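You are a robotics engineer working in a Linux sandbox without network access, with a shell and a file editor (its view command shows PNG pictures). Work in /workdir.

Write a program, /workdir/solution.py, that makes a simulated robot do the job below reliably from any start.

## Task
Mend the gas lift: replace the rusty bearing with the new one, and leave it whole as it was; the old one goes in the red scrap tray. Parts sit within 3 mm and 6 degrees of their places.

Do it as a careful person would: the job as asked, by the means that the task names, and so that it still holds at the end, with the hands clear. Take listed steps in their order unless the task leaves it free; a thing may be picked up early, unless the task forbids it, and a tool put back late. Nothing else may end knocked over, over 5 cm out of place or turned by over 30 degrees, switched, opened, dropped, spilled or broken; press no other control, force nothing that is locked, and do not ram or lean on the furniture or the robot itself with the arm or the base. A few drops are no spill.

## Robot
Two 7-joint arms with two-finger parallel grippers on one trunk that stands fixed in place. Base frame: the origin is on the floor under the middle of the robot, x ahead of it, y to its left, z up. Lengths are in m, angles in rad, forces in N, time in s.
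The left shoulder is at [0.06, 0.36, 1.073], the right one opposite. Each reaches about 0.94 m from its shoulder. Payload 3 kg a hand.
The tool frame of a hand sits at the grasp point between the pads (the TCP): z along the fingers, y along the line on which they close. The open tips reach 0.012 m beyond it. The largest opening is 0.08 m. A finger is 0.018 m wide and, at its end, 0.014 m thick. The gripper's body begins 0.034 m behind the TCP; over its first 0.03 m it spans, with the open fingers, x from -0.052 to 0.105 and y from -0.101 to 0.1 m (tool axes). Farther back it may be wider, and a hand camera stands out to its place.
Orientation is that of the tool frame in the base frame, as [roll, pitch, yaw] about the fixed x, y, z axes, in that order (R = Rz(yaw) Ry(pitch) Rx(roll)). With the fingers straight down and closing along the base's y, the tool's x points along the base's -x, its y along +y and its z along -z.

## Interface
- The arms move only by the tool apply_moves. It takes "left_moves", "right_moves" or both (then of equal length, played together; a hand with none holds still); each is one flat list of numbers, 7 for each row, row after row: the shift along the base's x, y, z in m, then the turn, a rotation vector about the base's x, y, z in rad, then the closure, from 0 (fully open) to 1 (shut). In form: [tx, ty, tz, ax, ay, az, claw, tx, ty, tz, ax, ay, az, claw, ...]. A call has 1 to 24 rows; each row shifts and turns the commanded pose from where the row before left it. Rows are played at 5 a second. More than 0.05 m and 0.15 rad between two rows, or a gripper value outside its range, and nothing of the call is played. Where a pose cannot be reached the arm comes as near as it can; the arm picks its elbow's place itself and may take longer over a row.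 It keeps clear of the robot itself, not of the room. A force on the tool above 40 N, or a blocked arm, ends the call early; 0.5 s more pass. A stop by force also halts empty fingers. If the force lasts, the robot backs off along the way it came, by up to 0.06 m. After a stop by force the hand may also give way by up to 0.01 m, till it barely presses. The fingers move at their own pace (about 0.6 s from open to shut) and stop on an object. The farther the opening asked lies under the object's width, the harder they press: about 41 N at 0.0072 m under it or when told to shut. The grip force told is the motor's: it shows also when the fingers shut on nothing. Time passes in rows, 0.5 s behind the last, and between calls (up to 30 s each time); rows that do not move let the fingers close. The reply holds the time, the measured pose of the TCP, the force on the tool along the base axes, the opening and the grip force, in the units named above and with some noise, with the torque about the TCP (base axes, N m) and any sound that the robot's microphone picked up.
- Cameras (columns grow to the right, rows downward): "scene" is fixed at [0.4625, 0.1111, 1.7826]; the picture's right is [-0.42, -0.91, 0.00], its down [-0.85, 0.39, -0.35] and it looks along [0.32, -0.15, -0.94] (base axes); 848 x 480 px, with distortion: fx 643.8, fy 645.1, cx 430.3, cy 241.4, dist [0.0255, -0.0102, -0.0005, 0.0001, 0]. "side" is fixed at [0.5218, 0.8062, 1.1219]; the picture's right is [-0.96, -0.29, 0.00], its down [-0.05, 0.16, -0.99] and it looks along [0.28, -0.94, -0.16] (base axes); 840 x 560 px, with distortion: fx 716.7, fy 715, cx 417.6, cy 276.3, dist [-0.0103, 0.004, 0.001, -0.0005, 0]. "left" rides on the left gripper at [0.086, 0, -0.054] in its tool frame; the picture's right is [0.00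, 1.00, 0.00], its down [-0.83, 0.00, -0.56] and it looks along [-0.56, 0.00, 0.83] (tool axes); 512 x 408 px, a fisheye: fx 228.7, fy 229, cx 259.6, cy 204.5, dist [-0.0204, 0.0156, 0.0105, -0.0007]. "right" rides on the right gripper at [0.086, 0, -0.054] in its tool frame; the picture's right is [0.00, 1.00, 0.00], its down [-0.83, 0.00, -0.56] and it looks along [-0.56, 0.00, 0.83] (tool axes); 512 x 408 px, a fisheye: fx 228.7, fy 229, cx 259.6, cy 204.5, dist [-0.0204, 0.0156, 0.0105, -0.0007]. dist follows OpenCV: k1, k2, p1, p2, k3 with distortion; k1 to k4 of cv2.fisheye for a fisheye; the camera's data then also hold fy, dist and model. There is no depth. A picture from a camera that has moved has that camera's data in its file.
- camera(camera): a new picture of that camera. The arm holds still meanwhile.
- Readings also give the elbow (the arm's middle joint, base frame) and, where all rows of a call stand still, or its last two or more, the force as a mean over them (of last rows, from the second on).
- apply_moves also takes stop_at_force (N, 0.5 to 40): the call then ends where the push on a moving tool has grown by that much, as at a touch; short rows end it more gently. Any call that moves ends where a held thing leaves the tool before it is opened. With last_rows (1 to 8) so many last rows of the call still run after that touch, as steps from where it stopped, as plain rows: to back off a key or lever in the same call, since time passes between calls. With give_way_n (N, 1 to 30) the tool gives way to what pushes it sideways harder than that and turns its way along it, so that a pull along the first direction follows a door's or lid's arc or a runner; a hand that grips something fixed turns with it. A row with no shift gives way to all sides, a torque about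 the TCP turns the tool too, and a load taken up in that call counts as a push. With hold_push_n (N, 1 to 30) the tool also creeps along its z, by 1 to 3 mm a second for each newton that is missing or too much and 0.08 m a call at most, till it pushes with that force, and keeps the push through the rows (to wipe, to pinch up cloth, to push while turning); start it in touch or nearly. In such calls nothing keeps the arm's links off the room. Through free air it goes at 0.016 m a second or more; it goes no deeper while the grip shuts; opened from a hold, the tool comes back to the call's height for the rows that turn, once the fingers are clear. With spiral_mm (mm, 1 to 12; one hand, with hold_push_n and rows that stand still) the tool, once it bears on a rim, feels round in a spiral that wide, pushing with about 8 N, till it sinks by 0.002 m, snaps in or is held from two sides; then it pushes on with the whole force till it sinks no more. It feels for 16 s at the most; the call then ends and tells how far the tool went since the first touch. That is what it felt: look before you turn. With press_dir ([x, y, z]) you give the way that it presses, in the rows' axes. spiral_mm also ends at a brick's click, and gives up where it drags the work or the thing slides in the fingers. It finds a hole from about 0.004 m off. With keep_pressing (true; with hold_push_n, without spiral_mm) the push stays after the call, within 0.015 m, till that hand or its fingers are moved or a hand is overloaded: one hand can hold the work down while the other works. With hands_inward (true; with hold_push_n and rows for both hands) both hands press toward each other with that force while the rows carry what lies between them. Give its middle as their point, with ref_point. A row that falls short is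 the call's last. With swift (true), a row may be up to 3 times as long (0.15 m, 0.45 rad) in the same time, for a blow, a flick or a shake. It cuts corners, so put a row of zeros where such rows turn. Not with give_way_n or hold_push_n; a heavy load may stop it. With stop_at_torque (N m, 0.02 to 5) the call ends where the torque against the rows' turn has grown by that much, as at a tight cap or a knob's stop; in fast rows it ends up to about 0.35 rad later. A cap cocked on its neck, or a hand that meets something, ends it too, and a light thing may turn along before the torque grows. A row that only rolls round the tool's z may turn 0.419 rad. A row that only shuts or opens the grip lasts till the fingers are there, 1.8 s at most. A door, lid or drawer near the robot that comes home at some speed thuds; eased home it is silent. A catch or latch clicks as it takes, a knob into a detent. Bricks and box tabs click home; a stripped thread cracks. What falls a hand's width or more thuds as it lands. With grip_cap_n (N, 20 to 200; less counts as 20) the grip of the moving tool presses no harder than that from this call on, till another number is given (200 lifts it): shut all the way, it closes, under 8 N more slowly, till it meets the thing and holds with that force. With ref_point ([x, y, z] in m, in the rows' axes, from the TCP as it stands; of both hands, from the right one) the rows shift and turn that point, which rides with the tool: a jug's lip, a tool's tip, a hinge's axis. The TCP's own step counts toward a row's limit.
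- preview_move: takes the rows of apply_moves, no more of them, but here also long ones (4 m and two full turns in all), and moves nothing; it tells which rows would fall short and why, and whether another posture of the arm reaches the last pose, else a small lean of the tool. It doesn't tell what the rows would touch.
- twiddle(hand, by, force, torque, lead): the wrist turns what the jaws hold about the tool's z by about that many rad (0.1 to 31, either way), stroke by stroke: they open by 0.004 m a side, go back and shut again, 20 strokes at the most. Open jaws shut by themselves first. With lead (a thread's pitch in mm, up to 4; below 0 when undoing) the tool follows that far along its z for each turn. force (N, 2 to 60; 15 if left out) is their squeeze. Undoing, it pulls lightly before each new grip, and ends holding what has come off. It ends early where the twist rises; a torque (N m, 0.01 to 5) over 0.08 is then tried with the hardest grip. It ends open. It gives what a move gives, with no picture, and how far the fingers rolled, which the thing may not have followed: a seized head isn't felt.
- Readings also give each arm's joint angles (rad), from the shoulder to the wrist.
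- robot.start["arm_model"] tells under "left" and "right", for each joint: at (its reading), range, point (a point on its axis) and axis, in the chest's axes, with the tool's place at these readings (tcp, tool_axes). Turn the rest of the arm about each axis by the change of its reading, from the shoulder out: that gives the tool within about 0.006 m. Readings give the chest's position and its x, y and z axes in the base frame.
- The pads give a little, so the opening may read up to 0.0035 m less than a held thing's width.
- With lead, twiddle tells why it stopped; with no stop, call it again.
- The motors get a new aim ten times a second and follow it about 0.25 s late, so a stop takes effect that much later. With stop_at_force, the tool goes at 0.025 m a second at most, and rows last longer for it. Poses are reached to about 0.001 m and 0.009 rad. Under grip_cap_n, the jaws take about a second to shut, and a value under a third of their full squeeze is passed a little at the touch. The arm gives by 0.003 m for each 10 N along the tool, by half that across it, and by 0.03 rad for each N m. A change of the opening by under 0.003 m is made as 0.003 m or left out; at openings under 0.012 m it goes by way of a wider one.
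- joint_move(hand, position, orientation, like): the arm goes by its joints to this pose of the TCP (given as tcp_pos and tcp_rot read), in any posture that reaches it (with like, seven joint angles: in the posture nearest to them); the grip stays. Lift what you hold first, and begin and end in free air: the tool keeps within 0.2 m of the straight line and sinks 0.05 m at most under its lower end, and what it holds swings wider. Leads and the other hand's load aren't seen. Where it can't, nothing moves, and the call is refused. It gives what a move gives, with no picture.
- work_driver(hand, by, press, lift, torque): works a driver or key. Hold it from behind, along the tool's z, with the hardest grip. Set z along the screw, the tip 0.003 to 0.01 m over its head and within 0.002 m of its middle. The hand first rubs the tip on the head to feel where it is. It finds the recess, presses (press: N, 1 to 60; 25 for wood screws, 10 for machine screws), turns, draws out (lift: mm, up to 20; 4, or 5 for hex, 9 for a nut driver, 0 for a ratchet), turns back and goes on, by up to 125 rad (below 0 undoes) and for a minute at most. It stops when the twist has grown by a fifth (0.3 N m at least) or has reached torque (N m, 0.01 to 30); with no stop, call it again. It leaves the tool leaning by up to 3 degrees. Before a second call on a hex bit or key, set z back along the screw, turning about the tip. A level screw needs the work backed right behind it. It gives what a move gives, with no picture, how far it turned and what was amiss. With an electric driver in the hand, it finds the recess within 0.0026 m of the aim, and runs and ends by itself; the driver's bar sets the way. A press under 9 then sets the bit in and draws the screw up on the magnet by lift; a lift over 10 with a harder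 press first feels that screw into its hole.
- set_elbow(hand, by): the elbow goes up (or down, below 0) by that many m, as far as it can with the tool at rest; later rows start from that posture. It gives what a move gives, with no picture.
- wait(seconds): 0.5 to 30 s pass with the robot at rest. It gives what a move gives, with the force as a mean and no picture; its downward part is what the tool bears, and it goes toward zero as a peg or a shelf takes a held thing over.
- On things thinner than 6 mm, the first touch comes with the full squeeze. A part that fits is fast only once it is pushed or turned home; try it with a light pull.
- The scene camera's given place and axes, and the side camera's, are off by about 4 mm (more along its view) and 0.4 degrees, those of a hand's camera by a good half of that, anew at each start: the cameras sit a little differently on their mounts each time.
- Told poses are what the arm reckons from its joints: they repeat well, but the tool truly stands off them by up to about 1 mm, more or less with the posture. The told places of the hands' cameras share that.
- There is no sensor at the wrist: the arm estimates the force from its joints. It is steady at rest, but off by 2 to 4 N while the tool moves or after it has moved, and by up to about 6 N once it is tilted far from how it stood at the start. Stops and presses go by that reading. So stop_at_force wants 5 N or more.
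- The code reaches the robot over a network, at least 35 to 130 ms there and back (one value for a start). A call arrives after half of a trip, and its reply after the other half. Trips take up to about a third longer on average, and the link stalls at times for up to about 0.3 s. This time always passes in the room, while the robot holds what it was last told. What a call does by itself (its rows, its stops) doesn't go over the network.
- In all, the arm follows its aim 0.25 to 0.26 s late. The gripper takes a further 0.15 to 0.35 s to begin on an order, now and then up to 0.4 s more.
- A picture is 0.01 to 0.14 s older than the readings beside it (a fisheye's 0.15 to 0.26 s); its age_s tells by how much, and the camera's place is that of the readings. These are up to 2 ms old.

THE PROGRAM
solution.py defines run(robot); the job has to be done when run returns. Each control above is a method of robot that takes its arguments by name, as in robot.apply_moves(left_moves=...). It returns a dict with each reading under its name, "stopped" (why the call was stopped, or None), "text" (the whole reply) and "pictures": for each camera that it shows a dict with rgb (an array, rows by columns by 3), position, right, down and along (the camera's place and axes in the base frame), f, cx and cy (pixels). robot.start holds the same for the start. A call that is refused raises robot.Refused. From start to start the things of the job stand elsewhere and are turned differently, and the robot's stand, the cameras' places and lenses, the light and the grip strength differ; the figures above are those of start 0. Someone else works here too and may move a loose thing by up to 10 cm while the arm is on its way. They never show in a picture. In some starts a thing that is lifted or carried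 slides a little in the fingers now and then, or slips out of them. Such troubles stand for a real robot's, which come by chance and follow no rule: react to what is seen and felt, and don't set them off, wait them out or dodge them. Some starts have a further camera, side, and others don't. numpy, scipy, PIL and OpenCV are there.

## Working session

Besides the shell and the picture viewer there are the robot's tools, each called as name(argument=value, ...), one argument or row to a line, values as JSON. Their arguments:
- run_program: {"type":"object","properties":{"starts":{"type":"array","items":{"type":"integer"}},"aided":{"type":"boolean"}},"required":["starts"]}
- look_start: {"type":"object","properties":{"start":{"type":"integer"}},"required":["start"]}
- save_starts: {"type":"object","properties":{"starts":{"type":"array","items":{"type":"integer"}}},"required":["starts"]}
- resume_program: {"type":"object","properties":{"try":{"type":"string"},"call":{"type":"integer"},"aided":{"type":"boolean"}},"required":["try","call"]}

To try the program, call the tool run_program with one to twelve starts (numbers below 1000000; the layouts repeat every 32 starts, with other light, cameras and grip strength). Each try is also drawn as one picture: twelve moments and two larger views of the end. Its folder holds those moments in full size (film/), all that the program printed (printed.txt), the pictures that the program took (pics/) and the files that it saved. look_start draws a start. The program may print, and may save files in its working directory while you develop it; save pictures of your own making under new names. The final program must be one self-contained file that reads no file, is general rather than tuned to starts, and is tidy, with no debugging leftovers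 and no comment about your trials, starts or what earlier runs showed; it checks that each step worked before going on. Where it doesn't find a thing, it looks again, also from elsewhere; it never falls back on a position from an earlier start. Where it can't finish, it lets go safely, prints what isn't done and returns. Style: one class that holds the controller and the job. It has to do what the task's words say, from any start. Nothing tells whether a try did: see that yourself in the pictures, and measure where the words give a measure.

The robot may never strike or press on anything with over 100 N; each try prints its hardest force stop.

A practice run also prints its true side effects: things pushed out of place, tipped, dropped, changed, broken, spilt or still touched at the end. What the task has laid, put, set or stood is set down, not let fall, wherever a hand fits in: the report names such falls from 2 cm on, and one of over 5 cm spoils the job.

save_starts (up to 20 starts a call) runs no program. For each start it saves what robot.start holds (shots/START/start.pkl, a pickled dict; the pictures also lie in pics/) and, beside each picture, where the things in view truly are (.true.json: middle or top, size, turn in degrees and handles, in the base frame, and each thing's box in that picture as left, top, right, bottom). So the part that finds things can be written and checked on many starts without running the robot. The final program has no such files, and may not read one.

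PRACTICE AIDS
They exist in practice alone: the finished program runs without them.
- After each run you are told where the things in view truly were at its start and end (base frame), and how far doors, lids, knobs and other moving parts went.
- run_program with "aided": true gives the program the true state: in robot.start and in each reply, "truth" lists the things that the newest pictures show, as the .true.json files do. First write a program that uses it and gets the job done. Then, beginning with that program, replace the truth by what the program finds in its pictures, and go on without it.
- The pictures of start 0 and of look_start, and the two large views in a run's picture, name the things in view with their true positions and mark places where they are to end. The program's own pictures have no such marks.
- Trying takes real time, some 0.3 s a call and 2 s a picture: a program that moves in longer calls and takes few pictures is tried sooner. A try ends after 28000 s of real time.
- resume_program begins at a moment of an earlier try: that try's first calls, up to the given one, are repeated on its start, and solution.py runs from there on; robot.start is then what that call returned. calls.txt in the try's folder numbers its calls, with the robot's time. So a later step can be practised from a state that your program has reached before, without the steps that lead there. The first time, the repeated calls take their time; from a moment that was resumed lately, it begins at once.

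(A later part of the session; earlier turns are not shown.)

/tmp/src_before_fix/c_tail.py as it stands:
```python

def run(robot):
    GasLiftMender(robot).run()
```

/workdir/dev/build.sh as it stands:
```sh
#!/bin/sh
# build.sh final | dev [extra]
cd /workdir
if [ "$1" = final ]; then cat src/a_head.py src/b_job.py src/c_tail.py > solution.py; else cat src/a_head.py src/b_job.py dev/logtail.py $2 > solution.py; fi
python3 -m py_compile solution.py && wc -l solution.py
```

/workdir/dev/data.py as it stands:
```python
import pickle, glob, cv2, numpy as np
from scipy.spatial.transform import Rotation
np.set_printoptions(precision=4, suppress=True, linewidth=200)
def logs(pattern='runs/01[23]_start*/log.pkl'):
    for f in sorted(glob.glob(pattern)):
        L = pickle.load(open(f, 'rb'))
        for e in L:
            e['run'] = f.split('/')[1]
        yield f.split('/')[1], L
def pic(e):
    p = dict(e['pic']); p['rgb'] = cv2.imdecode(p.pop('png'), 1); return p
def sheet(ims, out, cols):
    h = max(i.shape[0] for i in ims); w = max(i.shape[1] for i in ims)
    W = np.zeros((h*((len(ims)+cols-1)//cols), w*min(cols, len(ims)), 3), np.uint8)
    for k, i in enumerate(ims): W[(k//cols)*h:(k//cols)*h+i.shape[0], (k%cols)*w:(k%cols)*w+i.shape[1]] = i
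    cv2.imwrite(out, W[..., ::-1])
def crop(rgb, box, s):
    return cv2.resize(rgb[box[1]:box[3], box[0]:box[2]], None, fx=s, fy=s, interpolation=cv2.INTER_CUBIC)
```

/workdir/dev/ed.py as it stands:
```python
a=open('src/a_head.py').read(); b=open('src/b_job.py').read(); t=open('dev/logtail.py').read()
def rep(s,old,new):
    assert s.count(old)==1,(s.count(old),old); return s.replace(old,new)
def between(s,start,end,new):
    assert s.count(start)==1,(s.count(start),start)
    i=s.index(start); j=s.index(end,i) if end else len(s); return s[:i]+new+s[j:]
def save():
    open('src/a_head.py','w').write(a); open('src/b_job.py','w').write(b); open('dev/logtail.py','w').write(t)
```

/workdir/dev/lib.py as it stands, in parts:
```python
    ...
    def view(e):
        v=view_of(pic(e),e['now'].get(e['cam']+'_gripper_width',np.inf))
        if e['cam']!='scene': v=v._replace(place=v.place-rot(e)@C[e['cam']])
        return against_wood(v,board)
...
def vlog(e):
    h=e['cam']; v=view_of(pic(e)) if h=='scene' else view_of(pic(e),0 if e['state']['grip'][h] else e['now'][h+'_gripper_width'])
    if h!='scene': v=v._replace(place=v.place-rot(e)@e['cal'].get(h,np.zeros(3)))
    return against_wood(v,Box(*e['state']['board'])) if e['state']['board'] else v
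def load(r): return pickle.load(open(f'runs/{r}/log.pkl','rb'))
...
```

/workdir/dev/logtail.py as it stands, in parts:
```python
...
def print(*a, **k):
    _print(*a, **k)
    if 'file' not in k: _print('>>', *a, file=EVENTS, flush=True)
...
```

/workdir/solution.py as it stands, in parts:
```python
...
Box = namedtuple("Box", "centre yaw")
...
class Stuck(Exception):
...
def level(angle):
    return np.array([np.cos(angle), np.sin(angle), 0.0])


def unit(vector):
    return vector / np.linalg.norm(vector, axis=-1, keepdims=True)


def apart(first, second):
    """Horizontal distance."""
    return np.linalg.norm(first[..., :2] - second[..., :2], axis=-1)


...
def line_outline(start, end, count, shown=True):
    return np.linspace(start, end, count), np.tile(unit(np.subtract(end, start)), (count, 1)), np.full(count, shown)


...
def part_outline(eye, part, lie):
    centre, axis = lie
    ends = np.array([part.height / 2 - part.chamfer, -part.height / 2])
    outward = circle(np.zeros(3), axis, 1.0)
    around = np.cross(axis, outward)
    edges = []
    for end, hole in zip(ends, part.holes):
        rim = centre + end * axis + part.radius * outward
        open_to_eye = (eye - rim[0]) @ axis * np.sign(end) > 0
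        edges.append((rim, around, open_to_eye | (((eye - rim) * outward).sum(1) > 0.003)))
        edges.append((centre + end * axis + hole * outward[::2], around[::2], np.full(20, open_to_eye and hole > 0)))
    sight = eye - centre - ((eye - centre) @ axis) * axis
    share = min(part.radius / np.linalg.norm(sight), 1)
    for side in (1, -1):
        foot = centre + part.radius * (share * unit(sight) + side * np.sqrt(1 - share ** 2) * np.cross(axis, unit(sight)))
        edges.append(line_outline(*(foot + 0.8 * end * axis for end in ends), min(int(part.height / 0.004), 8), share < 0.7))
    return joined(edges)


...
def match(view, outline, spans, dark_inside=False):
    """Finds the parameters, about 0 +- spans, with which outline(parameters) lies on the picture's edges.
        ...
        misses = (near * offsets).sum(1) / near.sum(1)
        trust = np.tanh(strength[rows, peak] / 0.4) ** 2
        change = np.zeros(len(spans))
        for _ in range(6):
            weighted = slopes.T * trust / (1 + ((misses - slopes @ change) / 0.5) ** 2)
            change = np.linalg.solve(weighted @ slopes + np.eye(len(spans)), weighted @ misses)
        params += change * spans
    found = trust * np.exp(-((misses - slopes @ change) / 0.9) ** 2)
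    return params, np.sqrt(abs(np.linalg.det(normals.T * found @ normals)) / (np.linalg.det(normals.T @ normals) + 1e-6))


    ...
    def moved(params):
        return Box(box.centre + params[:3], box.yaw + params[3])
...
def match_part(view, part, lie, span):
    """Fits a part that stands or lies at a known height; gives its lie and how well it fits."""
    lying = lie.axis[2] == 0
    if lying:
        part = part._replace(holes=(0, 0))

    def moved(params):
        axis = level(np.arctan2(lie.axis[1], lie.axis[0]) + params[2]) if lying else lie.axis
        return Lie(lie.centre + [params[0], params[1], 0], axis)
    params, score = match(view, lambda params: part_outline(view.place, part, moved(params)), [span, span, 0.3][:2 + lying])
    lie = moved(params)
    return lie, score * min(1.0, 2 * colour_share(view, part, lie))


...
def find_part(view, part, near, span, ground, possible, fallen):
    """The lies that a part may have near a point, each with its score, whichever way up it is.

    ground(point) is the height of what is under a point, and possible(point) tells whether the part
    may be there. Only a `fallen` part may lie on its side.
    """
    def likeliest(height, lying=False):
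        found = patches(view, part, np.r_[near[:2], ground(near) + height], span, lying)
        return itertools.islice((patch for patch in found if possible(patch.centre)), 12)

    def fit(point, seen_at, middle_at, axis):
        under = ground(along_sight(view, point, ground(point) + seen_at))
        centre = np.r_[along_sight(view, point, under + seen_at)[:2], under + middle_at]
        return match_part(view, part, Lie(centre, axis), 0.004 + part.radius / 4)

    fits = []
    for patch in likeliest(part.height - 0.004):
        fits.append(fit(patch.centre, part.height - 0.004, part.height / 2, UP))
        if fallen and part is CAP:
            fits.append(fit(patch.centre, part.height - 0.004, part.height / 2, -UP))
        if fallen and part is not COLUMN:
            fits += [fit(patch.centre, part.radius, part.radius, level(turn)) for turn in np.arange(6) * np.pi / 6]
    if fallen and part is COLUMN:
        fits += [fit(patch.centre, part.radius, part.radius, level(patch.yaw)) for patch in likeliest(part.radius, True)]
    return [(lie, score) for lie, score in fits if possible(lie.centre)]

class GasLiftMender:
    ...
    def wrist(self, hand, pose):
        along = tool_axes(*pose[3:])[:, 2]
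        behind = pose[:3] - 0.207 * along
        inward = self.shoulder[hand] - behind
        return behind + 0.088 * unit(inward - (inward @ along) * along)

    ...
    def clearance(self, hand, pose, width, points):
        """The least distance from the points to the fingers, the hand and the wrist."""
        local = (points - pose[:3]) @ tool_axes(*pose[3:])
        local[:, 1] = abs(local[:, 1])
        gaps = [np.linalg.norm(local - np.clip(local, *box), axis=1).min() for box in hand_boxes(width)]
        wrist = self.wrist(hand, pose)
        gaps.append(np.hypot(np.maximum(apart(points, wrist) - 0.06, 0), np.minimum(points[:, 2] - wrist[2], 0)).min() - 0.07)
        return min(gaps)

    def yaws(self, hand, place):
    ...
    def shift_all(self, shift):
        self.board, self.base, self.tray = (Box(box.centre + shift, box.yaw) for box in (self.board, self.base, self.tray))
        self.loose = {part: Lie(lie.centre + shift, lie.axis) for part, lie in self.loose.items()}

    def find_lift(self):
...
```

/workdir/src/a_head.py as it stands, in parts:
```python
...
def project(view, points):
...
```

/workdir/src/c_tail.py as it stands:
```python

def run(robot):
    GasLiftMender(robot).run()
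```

```bash
cd /workdir && for s in 15 22; do grep -n "ON ITS HEAD" -A16 runs/031_start$s/events.txt | cut -c1-170; echo; done; grep -n "ON ITS HEAD" -A70 runs/031_start4/events.txt | cut -c1-190
```

```text
69:>> CAP ON ITS HEAD
70-  [221 t=315] spot cap 0.03 True [0.03] [0.7177 0.2501 0.7569] [-0. -0. -1.] err [ 0.7  2.1 -0.1] tilt 180
71-  [221 t=315] joints [0.742, 0.808, -0.483, 1.745, -0.792, 0.796, -0.986]
72-  [227 t=322] spot cap 0.03 True [0.23, 0.22, 0.04] [0.717  0.2479 0.7569] [-0. -0. -1.] err [-0.  -0.1 -0.1] tilt 180
73-  [229 t=328] lower -0.3 calls 1
74-  [229 t=328] shut left cap [0.717  0.2479 0.764 ] [ 66. -20.]
75-  [231 t=331] set_down left [0.7197 0.2482 0.7709] [66. 50.]
76-  [236 t=339] lower -1.9 calls 1
77-  [240 t=343] spot cap 0.03 True [0.08, 0.04, -0.12] [0.7128 0.2526 0.7592] [0.42 0.91 0.  ] err [1.8 2.6 0.2] tilt 90
78-  [240 t=343] joints [0.747, 0.808, -0.485, 1.745, -0.78, 0.796, -0.991]
79-  [246 t=350] spot cap 0.03 True [0.09, 0.07, 0.06] [0.7114 0.2514 0.7592] [0.4  0.92 0.  ] err [0.4 1.4 0.2] tilt 90
80-  [248 t=356] lower -0.3 calls 1
81-  [248 t=356] shut left cap [0.7114 0.2514 0.764 ] [ 66. -20.]
82-  [250 t=359] set_down left [0.7206 0.2502 0.7709] [66. 50.]
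83-  [255 t=368] lower -2.3 calls 1
84-  [259 t=371] spot cap 0.03 True [0.17, 0.03, -0.15] [0.7163 0.2449 0.7569] [0. 0. 1.] err [ 1.3  1.9 -0.1] tilt 0
85-  [259 t=371] joints [0.766, 0.819, -0.513, 1.747, -0.757, 0.778, -1.002]

64:>> CAP ON ITS HEAD
65-  [206 t=288] spot cap 0.03 True [0.11] [0.7207 0.2967 0.7566] [-0. -0. -1.] err [ 0.7 -1.3 -0.4] tilt 180
66-  [206 t=288] joints [0.897, 0.909, -0.88, 1.932, -0.974, 0.138, -1.065]
67-  [207 t=290] elbow left [0.367, 0.672, -0.257, 1.874, -1.532, 0.504, -0.843]
68-  [212 t=296] spot cap 0.03 True [0.25, 0.24, 0.16] [0.7202 0.296  0.7566] [-0. -0. -1.] err [ 0.2 -2.  -0.4] tilt 180
69-  [214 t=302] lower -0.3 calls 1
70-  [214 t=302] shut left cap [0.7202 0.296  0.7637] [ 41. -20.]
71-  [216 t=305] set_down left [0.7349 0.3112 0.7706] [41. 50.]
72-  [220 t=312] lower -1.1 calls 1
73-  [224 t=315] spot cap 0.03 True [0.04, 0.03, -0.12] [0.7349 0.3106 0.7589] [0.72 0.7  0.  ] err [ 1.9 -0.4 -0.1] tilt 88
74-  [224 t=315] joints [0.597, 0.735, -0.525, 1.88, -1.391, 0.367, -0.862]
75-  [229 t=321] spot cap 0.03 True [0.15, 0.14, 0.11] [0.7337 0.3092 0.7589] [0.74 0.67 0.  ] err [ 0.7 -1.8 -0.1] tilt 88
76-  [231 t=328] lower -0.3 calls 1
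77-  [231 t=328] shut left cap [0.7337 0.3092 0.7637] [ 42. -20.]
78-  [233 t=330] set_down left [0.7365 0.3127 0.7706] [41. 50.]
79-  [237 t=337] lower -1.7 calls 1
80-  [241 t=341] spot cap 0.03 True [0.18, -0.01, -0.17] [0.7397 0.3103 0.7566] [0. 0. 1.] err [ 0.7 -0.7 -0.4] tilt 0

62:>> CAP ON ITS HEAD
63-  [193 t=270] spot cap 0.03 True [0.14] [0.6953 0.4286 0.7568] [-0. -0. -1.] err [ 1.3  1.6 -0.2] tilt 180
64-  [193 t=270] joints [0.227, 0.604, -0.29, 1.993, -1.602, 0.499, -0.754]
65-  [198 t=275] spot cap 0.03 True [0.27, 0.27, 0.25] [0.6945 0.4282 0.7568] [-0. -0. -1.] err [ 0.5  1.2 -0.2] tilt 180
66-  [200 t=282] lower -0.4 calls 1
67-  [200 t=282] shut left cap [0.6945 0.4282 0.7639] [ 52. -20.]
68-  [202 t=284] set_down left [0.695  0.4298 0.7708] [52. 50.]
69-  [204 t=287] left [0.6957 0.4277 0.8545] F [1.6, -1.2, -0.1] ['heard: thud']   
70->> Trying again: the cap has left the fingers
71-  [205 t=289] FREE {'left': 'cap', 'right': None} [0.6958 0.4265 0.8546] [ 0.4191 -0.4412  1.0934]
72-  [213 t=299] elbow left [-0.417, -0.745, 0.197, 2.754, 0.183, 0.873, -3.278]
73-  [222 t=308] spot cap 0.1 True [0.3, 0.13, -0.02] [0.7039 0.4317 0.7568] [0. 0. 1.] err [ 0.9  0.7 -0.2] tilt 0
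74-  [227 t=313] spot cap 0.03 True [0.3, -0.2, -0.46] [0.7046 0.4324 0.7568] [0. 0. 1.] err [ 1.6  1.4 -0.2] tilt 0
75-  [229 t=318] lower -0.2 calls 1
76-  [229 t=318] shut left cap [0.7046 0.4324 0.7635] [52. 15.]
77-  [231 t=320] put_on cap [-0.5 -0.   6.7]
78-  [233 t=322] left [0.7055 0.4291 0.9163] F [-0.3, 0.9, 0.4] ['heard: thud']  the held thing left the tool; the commanded pose is now the  
79->> Trying again: stopped in row 5 (left hand): the held thing left the tool; the commanded pose is now the measured one
80-  [234 t=324] FREE {'left': 'cap', 'right': None} [0.7054 0.4292 0.9158] [ 0.4191 -0.4412  1.0934]
81-  [250 t=341] spot cap 0.1 True [0.08, -0.14, -0.2] [0.7396 0.418  0.7568] [-0. -0. -1.] err [-0.4  2.  -0.2] tilt 180
82-  [255 t=346] spot cap 0.03 True [0.33, 0.33, 0.27] [0.7404 0.4171 0.7568] [-0. -0. -1.] err [ 0.4  1.1 -0.2] tilt 180
83-  [257 t=353] lower -0.0 calls 1
84-  [257 t=353] shut left cap [0.7404 0.4171 0.7639] [ 52. -20.]
85-  [259 t=356] set_down left [0.705  0.4296 0.7708] [52. 50.]
86-  [263 t=364] lower -1.5 calls 1
87-  [267 t=368] spot cap 0.03 True [0.07, 0.06, -0.1] [0.7109 0.4268 0.7591] [0.63 0.77 0.  ] err [2.9 2.8 0.1] tilt 90
88-  [267 t=368] joints [0.949, 1.056, -1.025, 2.122, -0.253, -0.031, -1.581]
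89-  [268 t=370] elbow left [0.164, 0.611, -0.216, 1.969, -1.621, 0.534, -0.761]
90-  [273 t=376] spot cap 0.03 True [0.19, 0.18, 0.12] [0.709  0.425  0.7591] [0.61 0.79 0.  ] err [1.  1.  0.1] tilt 90
91-  [275 t=383] lower -0.3 calls 1
92-  [275 t=383] shut left cap [0.709  0.425  0.7639] [ 52. -20.]
93-  [277 t=386] set_down left [0.6962 0.4312 0.7708] [52. 50.]
94-  [282 t=394] lower -0.8 calls 1
95-  [286 t=398] spot cap 0.03 True [0.16, 0.15, -0.11] [0.6853 0.4284 0.7591] [0.91 0.4  0.  ] err [3.3 2.4 0.1] tilt 90
96-  [286 t=398] joints [0.209, 0.597, -0.267, 2.002, -1.623, 0.513, -0.737]
97-  [291 t=404] spot cap 0.03 True [0.32, 0.32, 0.11] [0.6839 0.4274 0.7591] [-0.91 -0.42 -0.  ] err [1.9 1.4 0.1] tilt 90
98-  [296 t=412] spot cap 0.03 True [0.27, 0.27, 0.14] [0.6839 0.4299 0.7591] [-0.91 -0.42 -0.  ] err [1.9 3.9 0.1] tilt 90
99-  [298 t=419] lower -0.2 calls 1
100-  [298 t=419] shut left cap [0.6839 0.4299 0.7639] [205. -20.]
101-  [300 t=421] set_down left [0.6966 0.4318 0.7708] [52. 50.]
102-  [303 t=427] left [0.6886 0.4307 0.8542] F [0.2, 0.0, 2.6] []   the held thing left the tool; the commanded pose is now the 
103->> Trying again: stopped in row 14 (left hand): the held thing left the tool; the commanded pose is now the measured one
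104-  [304 t=429] FREE {'left': 'cap', 'right': None} [0.6886 0.4307 0.8544] [ 0.4191 -0.4412  1.0934]
105-  [320 t=450] spot cap 0.1 True [0.24, 0.23, 0.08] [0.7405 0.3958 0.7591] [-0.09  1.    0.  ] err [-0.5  2.8  0.1] tilt 90
106-  [325 t=456] spot cap 0.03 True [0.3, 0.08, -0.03] [0.7418 0.3958 0.7591] [ 0.1 -1.  -0. ] err [0.8 2.8 0.1] tilt 90
107-  [331 t=466] spot cap 0.03 True [0.06, 0.04, -0.07] [0.7399 0.3965 0.7591] [ 0.09 -1.   -0.  ] err [-1.1  3.5  0.1] tilt 90
108-  [333 t=471] lower 0.1 calls 1
109-  [333 t=471] shut left cap [0.7399 0.3965 0.7635] [275.  15.]
110-  [335 t=473] set_down left [0.6979 0.4151 0.7636] [-10.  15.]
111-  [340 t=487] lower -0.3 calls 1
112-  [344 t=490] spot cap 0.03 True [0.09, 0.08, -0.05] [0.6995 0.4143 0.7591] [ 0.99 -0.16  0.  ] err [-0.5  1.3  0.1] tilt 90
113-  [349 t=495] spot cap 0.03 True [0.26, 0.24, 0.07] [0.6973 0.4148 0.7591] [ 0.99 -0.17 -0.  ] err [-2.7  1.8  0.1] tilt 90
114-  [351 t=502] lower -0.1 calls 1
115-  [351 t=502] shut left cap [0.6973 0.4148 0.7639] [-10. -20.]
116-  [353 t=505] set_down left [0.6957 0.4307 0.7708] [52. 50.]
117-  [358 t=515] lower -1.2 calls 1
118-  [362 t=519] spot cap 0.03 True [0.07, 0.06, -0.12] [0.6957 0.4198 0.7591] [0.29 0.96 0.  ] err [2.7 2.8 0.1] tilt 90
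119-  [362 t=519] joints [0.967, 1.04, -1.042, 2.152, -0.337, -0.038, -1.508]
120-  [363 t=521] elbow left [0.216, 0.595, -0.271, 2.005, -1.62, 0.517, -0.74]
121-  [368 t=527] spot cap 0.03 True [0.29, 0.28, 0.12] [0.6949 0.4192 0.7591] [-0.3  -0.95 -0.  ] err [1.9 2.2 0.1] tilt 90
122-  [372 t=534] spot cap 0.03 True [0.27, 0.27, 0.01] [0.6937 0.421  0.7591] [-0.31 -0.95 -0.  ] err [0.7 4.  0.1] tilt 90
123-  [374 t=541] lower -0.0 calls 1
124-  [374 t=541] shut left cap [0.6937 0.421  0.7639] [234. -20.]
125-  [376 t=544] set_down left [0.6964 0.4315 0.7708] [52. 50.]
126-  [379 t=551] left [0.695  0.4297 0.8558] F [0.4, 1.0, 2.6] []   the held thing left the tool; the commanded pose is now the 
127->> Trying again: stopped in row 24 (left hand): the held thing left the tool; the commanded pose is now the measured one
128-  [380 t=553] FREE {'left': 'cap', 'right': None} [0.6949 0.4298 0.8556] [ 0.4191 -0.4412  1.0934]
129-  [396 t=572] spot cap 0.1 False []
130-  [400 t=575] spot cap 0.1 True [0.23, 0.21, 0.04] [0.5563 0.5558 0.7501] [-0.37  0.93  0.  ] err [0.3 1.8 0.1] tilt 88
131-  [405 t=581] spot cap 0.03 True [0.27, 0.23, 0.11] [0.5573 0.5568 0.7501] [ 0.33 -0.94 -0.  ] err [1.3 2.8 0.1] tilt 88
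132-  [410 t=589] spot cap 0.03 True [0.22, 0.22, 0.18] [0.5553 0.5568 0.7501] [ 0.36 -0.93 -0.  ] err [-0.7  2.8  0.1] tilt 88
```

```bash
cd /workdir && sed -n 1,60p dev/lib.py | cut -c1-200; python3 - <<'EOF'
import pickle
L=pickle.load(open('runs/031_start4/log.pkl','rb'))
for e in L:
    if 260<e['n']<400:
        t=e['truth'].get('retaining cap'); print(e['n'],e['tag'],e['cam'],{k:v for k,v in t.items() if k not in('name','box','size')})
EOF
```

```text
import sys,time,json; sys.path.insert(0,'dev')
from data import *
exec(open('src/a_head.py').read())
NAMES = {CAP: 'retaining cap', WASHER: 'nylon washer', COLUMN: 'lift column', OLD: 'rusty bearing', NEW: 'new bearing'}
BYNAME={p.name:p for p in NAMES}
def rot(e): return Rotation.from_euler('xyz',e['now'][e['cam']+'_tcp_rot']).as_matrix()
def padcal(e):
    h=e['cam']; R=rot(e); v=view_of(pic(e)); v=v._replace(place=(v.place-e['now'][h+'_tcp_pos'])@R, axes=v.axes@R)
    P,T,S=pads_outline(e['now'][h+'_gripper_width'])
    return match(v,lambda q:(P+q,T,S),[.007]*3,True)
def prep(L):
    C={}
    for e in L:
        if e['cam']!='scene' and e['cam'] not in C: C[e['cam']]=padcal(e)[0]
    t=L[-1]['truth']['gas lift parts board']; board=Box(np.r_[t['centre'][:2],.749],np.radians(t['yaw']))
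    def view(e):
        v=view_of(pic(e),e['now'].get(e['cam']+'_gripper_width',np.inf))
        if e['cam']!='scene': v=v._replace(place=v.place-rot(e)@C[e['cam']])
        return against_wood(v,board)
    def ground_of(e):
        T=e['truth']; t=T['clamped gas cylinder']; base=Box(np.array(t['centre']),np.radians(t['yaw'])); t=T['red scrap tray']; tray=Box(np.array(t['top']),np.radians(t['yaw']))
        return lambda p: .749+(.02 if depth_inside(base,BASE,p)>0 else .004 if depth_inside(tray,TRAY,p)>0 else 0 if depth_inside(board,BOARD,p)>0 else -.009)
    return view,ground_of,board
def draw(e,v,outline,size=330,pad=8):
    P,T,S=outline; S=S&in_sight(v,P); px=project(v,P[S]); al=unit(project(v,(P+1e-4*T)[S])-px); n=np.column_stack([al[:,1],-al[:,0]])
    off=np.arange(-11,12)/4; c=sample(v.light,px[:,None]+off[:,None]*n[:,None]); st=np.linalg.norm((c[:,6:]-c[:,:-6])/(c.mean(1,keepdims=True)+.008),axis=2); o=off[3:-3]
    pk=np.argmax(st*np.exp(-(o/2.5)**2),1); near=np.exp(-((o-o[pk,None])/.8)**2)*st**4+1e-9; ms=(near*o).sum(1)/near.sum(1); tr=np.tanh(st[np.arange(len(pk)),pk]/.4)**2
    lo=px.min(0)-pad; hi=px.max(0)+pad; m=(lo+hi)/2; w=(hi-lo).max()/2; s=size/(2*w)
    A=np.array([[s,0,-(m[0]-w)*s],[0,s,-(m[1]-w)*s]]); im=cv2.warpAffine(pic(e)['rgb'] if 'pic' in e else e['rgb'],A,(size,size),flags=cv2.INTER_CUBIC)
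    for p,t,r in zip(px,tr,ms):
        cv2.circle(im,tuple(np.rint(A@np.r_[p,1]).astype(int)),2 if size>300 else 1,(0,0,255) if t<.5 else (255,0,0) if abs(r)>.7 else (0,255,0),-1)
    return im
def vlog(e):
    h=e['cam']; v=view_of(pic(e)) if h=='scene' else view_of(pic(e),0 if e['state']['grip'][h] else e['now'][h+'_gripper_width'])
    if h!='scene': v=v._replace(place=v.place-rot(e)@e['cal'].get(h,np.zeros(3)))
    return against_wood(v,Box(*e['state']['board'])) if e['state']['board'] else v
def load(r): return pickle.load(open(f'runs/{r}/log.pkl','rb'))
def seat(e,p): return Lie(np.r_[e['state']['base'][0][:2],e['state']['board'][0][2]+p.seat+p.height/2],UP)
def revive(cls,e):
    """A job object in the state of a log entry."""
    S=pickle.load(open('shots/0/start.pkl','rb')); S.update(e['now'])
    class R0: start=S; Refused=KeyError
    m=cls(R0()); s=e['state']; m.board,m.base,m.tray=Box(*s['board']),Box(*s['base']),Box(*s['tray']); m.main=s['main']; m.pose=dict(s['pose'])
    m.stack=[BYNAME[n] for n in s['stack']]; m.loose={BYNAME[n]:Lie(*l) for n,l in s['loose'].items()}; m.lost={BYNAME[n]:l for n,l in s['lost'].items()}
    return m
267 see_loose left {'centre': [0.708, 0.424, 0.759], 'yaw': -39.0, 'tilt': 90, 'foot_top_z': [0.745, 0.774]}
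273 see_loose left {'centre': [0.708, 0.424, 0.759], 'yaw': -39.0, 'tilt': 90, 'foot_top_z': [0.745, 0.774]}
286 see_loose left {'centre': [0.682, 0.426, 0.759], 'yaw': -66.0, 'tilt': 90, 'foot_top_z': [0.747, 0.772]}
291 see_loose left {'centre': [0.682, 0.426, 0.759], 'yaw': -66.0, 'tilt': 90, 'foot_top_z': [0.747, 0.772]}
296 see_loose left {'centre': [0.682, 0.426, 0.759], 'yaw': -66.0, 'tilt': 90, 'foot_top_z': [0.747, 0.772]}
310 look_down left {'centre': [0.741, 0.393, 0.759], 'yaw': -175.0, 'tilt': 90, 'foot_top_z': [0.745, 0.774]}
313 wide_views scene {'centre': [0.741, 0.393, 0.759], 'yaw': -175.0, 'tilt': 90, 'foot_top_z': [0.745, 0.774]}
315 wide_views scene {'centre': [0.741, 0.393, 0.759], 'yaw': -175.0, 'tilt': 90, 'foot_top_z': [0.745, 0.774]}
320 look_down left {'centre': [0.741, 0.393, 0.759], 'yaw': -175.0, 'tilt': 90, 'foot_top_z': [0.745, 0.774]}
325 see_loose left {'centre': [0.741, 0.393, 0.759], 'yaw': -175.0, 'tilt': 90, 'foot_top_z': [0.745, 0.774]}
331 see_loose left {'centre': [0.741, 0.393, 0.759], 'yaw': -175.0, 'tilt': 90, 'foot_top_z': [0.745, 0.774]}
344 see_loose left {'centre': [0.7, 0.413, 0.759], 'yaw': -100.0, 'tilt': 90, 'foot_top_z': [0.745, 0.774]}
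349 see_loose left {'centre': [0.7, 0.413, 0.759], 'yaw': -100.0, 'tilt': 90, 'foot_top_z': [0.745, 0.774]}
362 see_loose left {'centre': [0.693, 0.417, 0.759], 'yaw': -17.0, 'tilt': 90, 'foot_top_z': [0.747, 0.772]}
368 see_loose left {'centre': [0.693, 0.417, 0.759], 'yaw': -17.0, 'tilt': 90, 'foot_top_z': [0.747, 0.772]}
372 see_loose left {'centre': [0.693, 0.417, 0.759], 'yaw': -17.0, 'tilt': 90, 'foot_top_z': [0.747, 0.772]}
386 look_down left {'centre': [0.556, 0.554, 0.75], 'yaw': 20.0, 'tilt': 88, 'foot_top_z': [0.74, 0.761]}
389 wide_views scene {'centre': [0.556, 0.554, 0.75], 'yaw': 20.0, 'tilt': 88, 'foot_top_z': [0.74, 0.761]}
391 wide_views scene {'centre': [0.556, 0.554, 0.75], 'yaw': 20.0, 'tilt': 88, 'foot_top_z': [0.74, 0.761]}
396 look_down left {'centre': [0.556, 0.554, 0.75], 'yaw': 20.0, 'tilt': 88, 'foot_top_z': [0.74, 0.761]}
```

```bash
cd /workdir && python3 - <<'EOF'
exec(open('dev/lib.py').read())
L=load('031_start4'); ims=[]
for e in L:
    if e['n'] in (267,273,286,291,296,344,349,362,368,372):
        v=vlog(e); c=np.array(e['truth']['retaining cap']['centre']); p=project(v,c); s=5; w=24
        A=np.array([[s,0,-(p[0]-w)*s],[0,s,-(p[1]-w)*s]]); im=cv2.warpAffine(pic(e)['rgb'],A,(2*w*s,2*w*s),flags=cv2.INTER_CUBIC)
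        cv2.putText(im,'%d yaw %.0f'%(e['n'],np.degrees(e['state']['pose']['left'][3])),(4,16),0,.55,(0,0,0),2); ims.append(im)
cv2.imwrite('v/cap4.png',np.vstack([np.hstack(ims[:5]),np.hstack(ims[5:])])[...,::-1])
EOF
```

```text
(no output)
```

View /workdir/v/cap4.png

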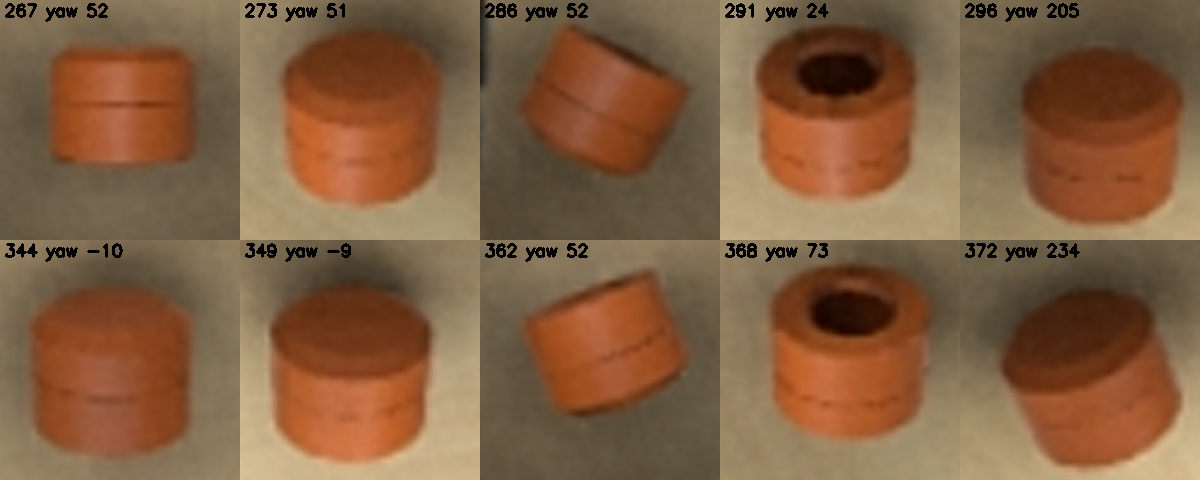

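```bash
cd /workdir && cp -r src /workdir/dev/src_before_tidy && python3 - <<'EOF'
exec(open('dev/ed.py').read())
a=rep(a,'''    for side in (1, -1):
        foot = centre + part.radius * (share * unit(sight) + side * np.sqrt(1 - share ** 2) * np.cross(axis, unit(sight)))
        edges.append(line_outline(*(foot + 0.8 * end * axis for end in ends), min(int(part.height / 0.004), 8), share < 0.7))
''','''    aside, count = np.sqrt(1 - share ** 2) * np.cross(axis, unit(sight)), min(int(part.height / 0.004), 8)
    for side in (1, -1):
        foot = centre + part.radius * (share * unit(sight) + side * aside)
        edges.append(line_outline(*(foot + 0.8 * end * axis for end in ends), count, share < 0.7))
''')
a=rep(a,'''    return params, np.sqrt(abs(np.linalg.det(normals.T * found @ normals)) / (np.linalg.det(normals.T @ normals) + 1e-6))
''','''    share = abs(np.linalg.det(normals.T * found @ normals)) / (np.linalg.det(normals.T @ normals) + 1e-6)
    return params, np.sqrt(share)
''')
a=rep(a,'''    params, score = match(view, lambda params: part_outline(view.place, part, moved(params)), [span, span, 0.3][:2 + lying])
''','''    spans = [span, span, 0.3] if lying else [span, span]
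    params, score = match(view, lambda params: part_outline(view.place, part, moved(params)), spans)
''')
a=rep(a,'''        fits += [fit(patch.centre, part.radius, part.radius, level(patch.yaw)) for patch in likeliest(part.radius, True)]
''','''        for patch in likeliest(part.radius, lying=True):
            fits.append(fit(patch.centre, part.radius, part.radius, level(patch.yaw)))
''')
b=rep(b,'''        gaps.append(np.hypot(np.maximum(apart(points, wrist) - 0.06, 0), np.minimum(points[:, 2] - wrist[2], 0)).min() - 0.07)
        return min(gaps)
''','''        beside, under = np.maximum(apart(points, wrist) - 0.06, 0), np.maximum(wrist[2] - points[:, 2], 0)
        return min(*gaps, np.hypot(beside, under).min() - 0.07)
''')
b=rep(b,'''        self.board, self.base, self.tray = (Box(box.centre + shift, box.yaw) for box in (self.board, self.base, self.tray))
''','''        self.board, self.base, self.tray = (Box(box.centre + shift, box.yaw)
                                            for box in (self.board, self.base, self.tray))
''')
save()
EOF
printf '\n\ndef run(robot):\n    GasLiftMender(robot).run()\n' > src/c_tail.py
dev/build.sh final; awk 'length > 120 {print FILENAME": "FNR": "length}' solution.py
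python3 - <<'EOF'
import ast,re,collections
s=open('/workdir/solution.py').read(); t=ast.parse(s)
names=collections.Counter(re.findall(r'[A-Za-z_]\w*',s))
defs=[n.name for n in ast.walk(t) if isinstance(n,(ast.FunctionDef,ast.ClassDef))]
print('unused defs',[d for d in defs if names[d]<2])
print('unused consts',[x.id for n in t.body if isinstance(n,ast.Assign) for x in n.targets if isinstance(x,ast.Name) and names[x.id]<2])
for f in ast.walk(t):
    if isinstance(f,ast.FunctionDef):
        st={n.id for n in ast.walk(f) if isinstance(n,ast.Name) and isinstance(n.ctx,ast.Store)}|{a.arg for a in f.args.args}
        ld={n.id for n in ast.walk(f) if isinstance(n,ast.Name) and isinstance(n.ctx,ast.Load)}
        u=st-ld-{'_','self'}
        if u: print(f.name,'unused',u)
print(re.findall(r'.*(?:open\(|truth|pickle|trial|debug).*',s))
EOF
timeout 560 python3 dev/mock.py plain 2>&1 | tail -5 | cut -c1-200
```

```text
1381 solution.py
unused defs ['__init__']
unused consts []
[]
20 None ['rus:l-23/14', 'rus:r24/14', 'new:r-83/0', 'new:l-35/14', 'col:l-11/14', 'was:l-13/14', 'cap:l-12/14'] 1.2
25 None ['rus:l-24/14', 'rus:r26/14', 'new:r12/14', 'new:l-35/14', 'col:l-8/14', 'was:l-15/14', 'cap:l-13/14'] 1.2
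```

```bash
cd /workdir && tail -15 dev/mock.py | cut -c1-260; head -c 300 solution.py; tail -8 solution.py; md5sum solution.py
```

```text
            m.loose[part]=l; m.put=l; m.trace=[]
    return hook
if __name__=='__main__':
    import builtins; rng=np.random.default_rng(0); pr=print; builtins.print=lambda *a:None
    if sys.argv[1]=='plain':
        for lay in LAY:
            t0=time.process_time(); m,x=trial(lay)
            if x or len(m.trace)>9 or 'SHORT' in m.trace: pr(lay[0],x,m.trace[3:],round(time.process_time()-t0,1))
    else:
        part=BYNAME[sys.argv[1]]; kind=int(sys.argv[2]); N=0; F=0; steps=[]; T=[]
        for lay in LAY*int(sys.argv[3]):
            t0=time.process_time(); m,x=trial(lay,scatter(part,rng,kind)); N+=1; T.append(time.process_time()-t0)
            if x: F+=1; pr(lay[0],x,'at',m.put.centre[:2].round(2),'rel',(m.put.centre-m.base.centre)[:2].round(2),'dir %d'%np.degrees(np.arctan2(*m.put.axis[1::-1])),'gap %.3f'%distance_to_part(m.obstacles(but=part),part,m.put),m.trace[:3])
            else: steps.append(sum(k.startswith(part.name[:3]) for k in m.trace))
        pr(part.name,kind,'fail',F,'of',N,'grips',np.bincount(steps),'cpu max %.1f'%max(T))
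"""Mend the gas lift: strip it, swap the bearing, and build it up again."""
import contextlib
import itertools
from collections import namedtuple

import cv2
import numpy as np
from scipy.spatial.transform import Rotation

# Sizes are in m. "holes" are the radii of the openings in the top and in the            print(f"Giving up: {reason}. Not done: {self.undone()}.")
        for step, hand in itertools.product((self.free, self.free_in_place, self.rest), SIDE):
            with contextlib.suppress(*failures):
                step(hand)


def run(robot):
    GasLiftMender(robot).run()
4611f621460806294229e00d11fb53d0  solution.py
```

run_program(
  starts=[2000,2003,2006,2009,2012,2015,2018,2021,2024,2027,2030,2033],
)

```text
start 2000: the program ran to its end; ended at 246 s after 191 calls; force stops 0; side effects: none; picture: runs/032_start2000/film.png
truly, at the start (base frame, m): clamped gas cylinder middle [0.794, 0.168, 0.834], turned -100.0 degrees; new bearing middle [0.729, 0.042, 0.755], turned 5.0 degrees; lift column middle [0.794, 0.168, 0.851], turned -100.0 degrees; nylon washer middle [0.794, 0.168, 0.908], turned -100.0 degrees; retaining cap middle [0.794, 0.168, 0.921], turned -100.0 degrees; red scrap tray top [0.693, -0.079, 0.753], turned 31.0 degrees; scrap tray middle [0.693, -0.079, 0.76], turned 31.0 degrees
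truly, at the end (base frame, m): clamped gas cylinder middle [0.794, 0.168, 0.834], turned -100.0 degrees; new bearing middle [0.794, 0.168, 0.893], turned 17.0 degrees; lift column middle [0.795, 0.168, 0.851], turned -99.0 degrees; nylon washer middle [0.793, 0.168, 0.908], turned -90.0 degrees; retaining cap middle [0.794, 0.168, 0.921], turned -100.0 degrees; rusty bearing middle [0.692, -0.079, 0.759], turned -118.0 degrees; red scrap tray top [0.693, -0.079, 0.753], turned 31.0 degrees
The gas lift is mended, and the rusty bearing is in the tray.

start 2003: the program ran to its end; ended at 327 s after 234 calls; force stops 0; side effects: none; picture: runs/032_start2003/film.png
truly, at the start (base frame, m): clamped gas cylinder middle [0.691, 0.077, 0.834], turned -86.0 degrees; new bearing middle [0.722, -0.104, 0.755], turned 12.0 degrees; lift column middle [0.691, 0.077, 0.851], turned -86.0 degrees; nylon washer middle [0.691, 0.077, 0.908], turned -86.0 degrees; retaining cap middle [0.691, 0.077, 0.921], turned -86.0 degrees; red scrap tray top [0.718, -0.21, 0.753], turned 147.0 degrees; scrap tray middle [0.718, -0.21, 0.76], turned 147.0 degrees
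truly, at the end (base frame, m): clamped gas cylinder middle [0.691, 0.076, 0.834], turned -86.0 degrees; new bearing middle [0.691, 0.076, 0.893], turned -74.0 degrees; lift column middle [0.691, 0.076, 0.851], turned -85.0 degrees; nylon washer middle [0.691, 0.076, 0.908], turned -84.0 degrees; retaining cap middle [0.691, 0.076, 0.921], turned -86.0 degrees; rusty bearing middle [0.719, -0.212, 0.759], turned -52.0 degrees; red scrap tray top [0.718, -0.21, 0.753], turned 147.0 degrees
The gas lift is mended, and the rusty bearing is in the tray.

start 2006: the program ran to its end; ended at 297 s after 216 calls; force stops 0; side effects: none; picture: runs/032_start2006/film.png
truly, at the start (base frame, m): clamped gas cylinder middle [0.749, 0.131, 0.834], turned -108.0 degrees; new bearing middle [0.683, -0.117, 0.755], turned -101.0 degrees; lift column middle [0.749, 0.131, 0.851], turned -108.0 degrees; nylon washer middle [0.749, 0.131, 0.908], turned -108.0 degrees; retaining cap middle [0.749, 0.131, 0.921], turned -108.0 degrees; red scrap tray top [0.756, -0.156, 0.753], turned -91.0 degrees; scrap tray middle [0.756, -0.156, 0.76], turned -91.0 degrees
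truly, at the end (base frame, m): clamped gas cylinder middle [0.749, 0.131, 0.834], turned -108.0 degrees; new bearing middle [0.75, 0.131, 0.893], turned -113.0 degrees; lift column middle [0.75, 0.13, 0.851], turned -108.0 degrees; nylon washer middle [0.75, 0.13, 0.908], turned -109.0 degrees; retaining cap middle [0.749, 0.131, 0.921], turned -107.0 degrees; rusty bearing middle [0.754, -0.155, 0.759], turned -126.0 degrees; red scrap tray top [0.757, -0.156, 0.753], turned -91.0 degrees
The gas lift is mended, and the rusty bearing is in the tray.

start 2009: the program ran to its end; ended at 316 s after 235 calls; force stops 0; side effects: none; picture: runs/032_start2009/film.png
truly, at the start (base frame, m): clamped gas cylinder middle [0.761, 0.041, 0.834], turned -118.0 degrees; new bearing middle [0.696, -0.22, 0.755], turned 51.0 degrees; lift column middle [0.761, 0.041, 0.851], turned -118.0 degrees; nylon washer middle [0.761, 0.041, 0.908], turned -118.0 degrees; retaining cap middle [0.761, 0.041, 0.921], turned -118.0 degrees; red scrap tray top [0.763, -0.132, 0.753], turned -176.0 degrees
truly, at the end (base frame, m): clamped gas cylinder middle [0.761, 0.04, 0.834], turned -118.0 degrees; new bearing middle [0.761, 0.04, 0.893], turned 58.0 degrees; lift column middle [0.761, 0.04, 0.851], turned -117.0 degrees; nylon washer middle [0.762, 0.04, 0.908], turned -117.0 degrees; retaining cap middle [0.761, 0.04, 0.921], turned -130.0 degrees; rusty bearing middle [0.763, -0.133, 0.759], turned -126.0 degrees; red scrap tray top [0.764, -0.132, 0.753], turned -176.0 degrees
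The gas lift is mended, and the rusty bearing is in the tray.

start 2012: the program ran to its end; ended at 295 s after 214 calls; force stops 0; side effects: none; picture: runs/032_start2012/film.png
truly, at the start (base frame, m): clamped gas cylinder middle [0.749, 0.064, 0.834], turned -114.0 degrees; new bearing middle [0.669, -0.201, 0.755], turned -164.0 degrees; lift column middle [0.749, 0.064, 0.851], turned -114.0 degrees; nylon washer middle [0.749, 0.064, 0.908], turned -114.0 degrees; retaining cap middle [0.749, 0.064, 0.921], turned -114.0 degrees; red scrap tray top [0.773, -0.13, 0.753], turned 40.0 degrees; scrap tray middle [0.773, -0.13, 0.76], turned 40.0 degrees
truly, at the end (base frame, m): clamped gas cylinder middle [0.749, 0.064, 0.834], turned -114.0 degrees; new bearing middle [0.749, 0.064, 0.893], turned -144.0 degrees; lift column middle [0.749, 0.064, 0.851], turned -114.0 degrees; nylon washer middle [0.749, 0.064, 0.908], turned -113.0 degrees; retaining cap middle [0.749, 0.064, 0.921], turned -114.0 degrees; rusty bearing middle [0.774, -0.13, 0.759], turned -124.0 degrees; red scrap tray top [0.773, -0.13, 0.753], turned 40.0 degrees
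The gas lift is mended, and the rusty bearing is in the tray.

start 2015: the program ran to its end; ended at 302 s after 215 calls; force stops 0; side effects: none; picture: runs/032_start2015/film.png
truly, at the start (base frame, m): clamped gas cylinder middle [0.767, 0.099, 0.834], turned -39.0 degrees; new bearing middle [0.731, -0.041, 0.755], turned -83.0 degrees; lift column middle [0.767, 0.099, 0.851], turned -39.0 degrees; nylon washer middle [0.767, 0.099, 0.908], turned -39.0 degrees; retaining cap middle [0.767, 0.099, 0.921], turned -39.0 degrees; red scrap tray top [0.805, -0.122, 0.753], turned -89.0 degrees
truly, at the end (base frame, m): clamped gas cylinder middle [0.767, 0.099, 0.834], turned -39.0 degrees; new bearing middle [0.767, 0.099, 0.893], turned -92.0 degrees; lift column middle [0.767, 0.098, 0.851], turned -38.0 degrees; nylon washer middle [0.766, 0.099, 0.908], turned -39.0 degrees; retaining cap middle [0.767, 0.099, 0.921], turned -39.0 degrees; rusty bearing middle [0.804, -0.122, 0.759], turned -60.0 degrees; red scrap tray top [0.805, -0.121, 0.753], turned -89.0 degrees
The gas lift is mended, and the rusty bearing is in the tray.

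start 2018: the program ran to its end; ended at 304 s after 220 calls; force stops 0; side effects: none; picture: runs/032_start2018/film.png
truly, at the start (base frame, m): clamped gas cylinder middle [0.762, 0.032, 0.834], turned -133.0 degrees; new bearing middle [0.683, -0.102, 0.755], turned 102.0 degrees; lift column middle [0.762, 0.032, 0.851], turned -133.0 degrees; nylon washer middle [0.762, 0.032, 0.908], turned -133.0 degrees; retaining cap middle [0.762, 0.032, 0.921], turned -133.0 degrees; red scrap tray top [0.771, -0.161, 0.753], turned -89.0 degrees; scrap tray middle [0.771, -0.161, 0.76], turned -89.0 degrees
truly, at the end (base frame, m): clamped gas cylinder middle [0.762, 0.032, 0.834], turned -133.0 degrees; new bearing middle [0.762, 0.032, 0.893], turned 114.0 degrees; lift column middle [0.762, 0.032, 0.851], turned -132.0 degrees; nylon washer middle [0.762, 0.032, 0.908], turned -133.0 degrees; retaining cap middle [0.762, 0.032, 0.921], turned -133.0 degrees; rusty bearing middle [0.771, -0.161, 0.759], turned -138.0 degrees; red scrap tray top [0.772, -0.161, 0.753], turned -89.0 degrees
The gas lift is mended, and the rusty bearing is in the tray.

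start 2021: the program ran to its end; ended at 263 s after 209 calls; force stops 0; side effects: none; picture: runs/032_start2021/film.png
truly, at the start (base frame, m): clamped gas cylinder middle [0.749, 0.125, 0.834], turned -130.0 degrees; new bearing middle [0.65, -0.061, 0.755], turned -48.0 degrees; lift column middle [0.749, 0.125, 0.851], turned -130.0 degrees; nylon washer middle [0.749, 0.125, 0.908], turned -130.0 degrees; retaining cap middle [0.749, 0.125, 0.921], turned -130.0 degrees; red scrap tray top [0.759, -0.079, 0.753], turned -92.0 degrees
truly, at the end (base frame, m): clamped gas cylinder middle [0.749, 0.125, 0.834], turned -130.0 degrees; new bearing middle [0.749, 0.125, 0.893], turned -31.0 degrees; lift column middle [0.749, 0.125, 0.851], turned -125.0 degrees; nylon washer middle [0.749, 0.126, 0.908], turned -128.0 degrees; retaining cap middle [0.749, 0.125, 0.921], turned -133.0 degrees; rusty bearing middle [0.758, -0.074, 0.759], turned -140.0 degrees; red scrap tray top [0.76, -0.076, 0.753], turned -93.0 degrees
Trying again: the cap is not where it was
The gas lift is mended, and the rusty bearing is in the tray.

start 2024: the program ran to its end; ended at 305 s after 219 calls; force stops 0; side effects: none; picture: runs/032_start2024/film.png
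truly, at the start (base frame, m): clamped gas cylinder middle [0.763, 0.055, 0.834], turned -72.0 degrees; new bearing middle [0.678, -0.108, 0.755], turned -171.0 degrees; lift column middle [0.763, 0.055, 0.851], turned -72.0 degrees; nylon washer middle [0.763, 0.055, 0.908], turned -72.0 degrees; retaining cap middle [0.763, 0.055, 0.921], turned -72.0 degrees; red scrap tray top [0.78, -0.136, 0.753], turned -90.0 degrees
truly, at the end (base frame, m): clamped gas cylinder middle [0.763, 0.055, 0.834], turned -72.0 degrees; new bearing middle [0.763, 0.055, 0.893], turned -158.0 degrees; lift column middle [0.763, 0.055, 0.851], turned -71.0 degrees; nylon washer middle [0.763, 0.055, 0.908], turned -71.0 degrees; retaining cap middle [0.763, 0.055, 0.921], turned -72.0 degrees; rusty bearing middle [0.779, -0.135, 0.759], turned -80.0 degrees; red scrap tray top [0.781, -0.135, 0.753], turned -90.0 degrees
The gas lift is mended, and the rusty bearing is in the tray.

start 2027: the program ran to its end; ended at 311 s after 233 calls; force stops 0; side effects: none; picture: runs/032_start2027/film.png
truly, at the start (base frame, m): clamped gas cylinder middle [0.745, 0.143, 0.834], turned -90.0 degrees; new bearing middle [0.675, -0.123, 0.755], turned -156.0 degrees; lift column middle [0.745, 0.143, 0.851], turned -90.0 degrees; nylon washer middle [0.745, 0.143, 0.908], turned -90.0 degrees; retaining cap middle [0.745, 0.143, 0.921], turned -90.0 degrees; red scrap tray top [0.699, -0.031, 0.753], turned 93.0 degrees
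truly, at the end (base frame, m): clamped gas cylinder middle [0.745, 0.143, 0.834], turned -90.0 degrees; new bearing middle [0.745, 0.142, 0.893], turned -51.0 degrees; lift column middle [0.744, 0.143, 0.851], turned -92.0 degrees; nylon washer middle [0.745, 0.143, 0.908], turned -90.0 degrees; retaining cap middle [0.745, 0.143, 0.921], turned -79.0 degrees; rusty bearing middle [0.697, -0.032, 0.759], turned -103.0 degrees; red scrap tray top [0.699, -0.031, 0.753], turned 93.0 degrees
Trying again: the cap is not where it was
The gas lift is mended, and the rusty bearing is in the tray.

start 2030: the program ran to its end; ended at 289 s after 214 calls; force stops 0; side effects: none; picture: runs/032_start2030/film.png
truly, at the start (base frame, m): clamped gas cylinder middle [0.704, -0.011, 0.834], turned -62.0 degrees; new bearing middle [0.659, -0.165, 0.755], turned -177.0 degrees; lift column middle [0.704, -0.011, 0.851], turned -62.0 degrees; nylon washer middle [0.704, -0.011, 0.908], turned -62.0 degrees; retaining cap middle [0.704, -0.011, 0.921], turned -62.0 degrees; red scrap tray top [0.735, -0.217, 0.753], turned -92.0 degrees
truly, at the end (base frame, m): clamped gas cylinder middle [0.704, -0.011, 0.834], turned -62.0 degrees; new bearing middle [0.704, -0.011, 0.893], turned -177.0 degrees; lift column middle [0.704, -0.011, 0.851], turned -62.0 degrees; nylon washer middle [0.704, -0.011, 0.908], turned -63.0 degrees; retaining cap middle [0.704, -0.011, 0.921], turned -61.0 degrees; rusty bearing middle [0.733, -0.217, 0.759], turned -61.0 degrees; red scrap tray top [0.736, -0.216, 0.753], turned -92.0 degrees
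The gas lift is mended, and the rusty bearing is in the tray.

start 2033: the program ran to its end; ended at 271 s after 206 calls; force stops 0; side effects: none; picture: runs/032_start2033/film.png
truly, at the start (base frame, m): clamped gas cylinder middle [0.803, 0.122, 0.834], turned -75.0 degrees; new bearing middle [0.766, 0.009, 0.755], turned 60.0 degrees; lift column middle [0.803, 0.122, 0.851], turned -75.0 degrees; nylon washer middle [0.803, 0.122, 0.908], turned -75.0 degrees; retaining cap middle [0.803, 0.122, 0.921], turned -75.0 degrees; red scrap tray top [0.706, -0.118, 0.753], turned -104.0 degrees; scrap tray middle [0.706, -0.118, 0.76], turned -104.0 degrees
truly, at the end (base frame, m): clamped gas cylinder middle [0.803, 0.122, 0.834], turned -75.0 degrees; new bearing middle [0.803, 0.122, 0.893], turned -16.0 degrees; lift column middle [0.804, 0.122, 0.851], turned -74.0 degrees; nylon washer middle [0.802, 0.122, 0.908], turned -77.0 degrees; retaining cap middle [0.803, 0.122, 0.921], turned -75.0 degrees; rusty bearing middle [0.706, -0.116, 0.759], turned -93.0 degrees; red scrap tray top [0.707, -0.118, 0.753], turned -104.0 degrees
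The gas lift is mended, and the rusty bearing is in the tray.
```

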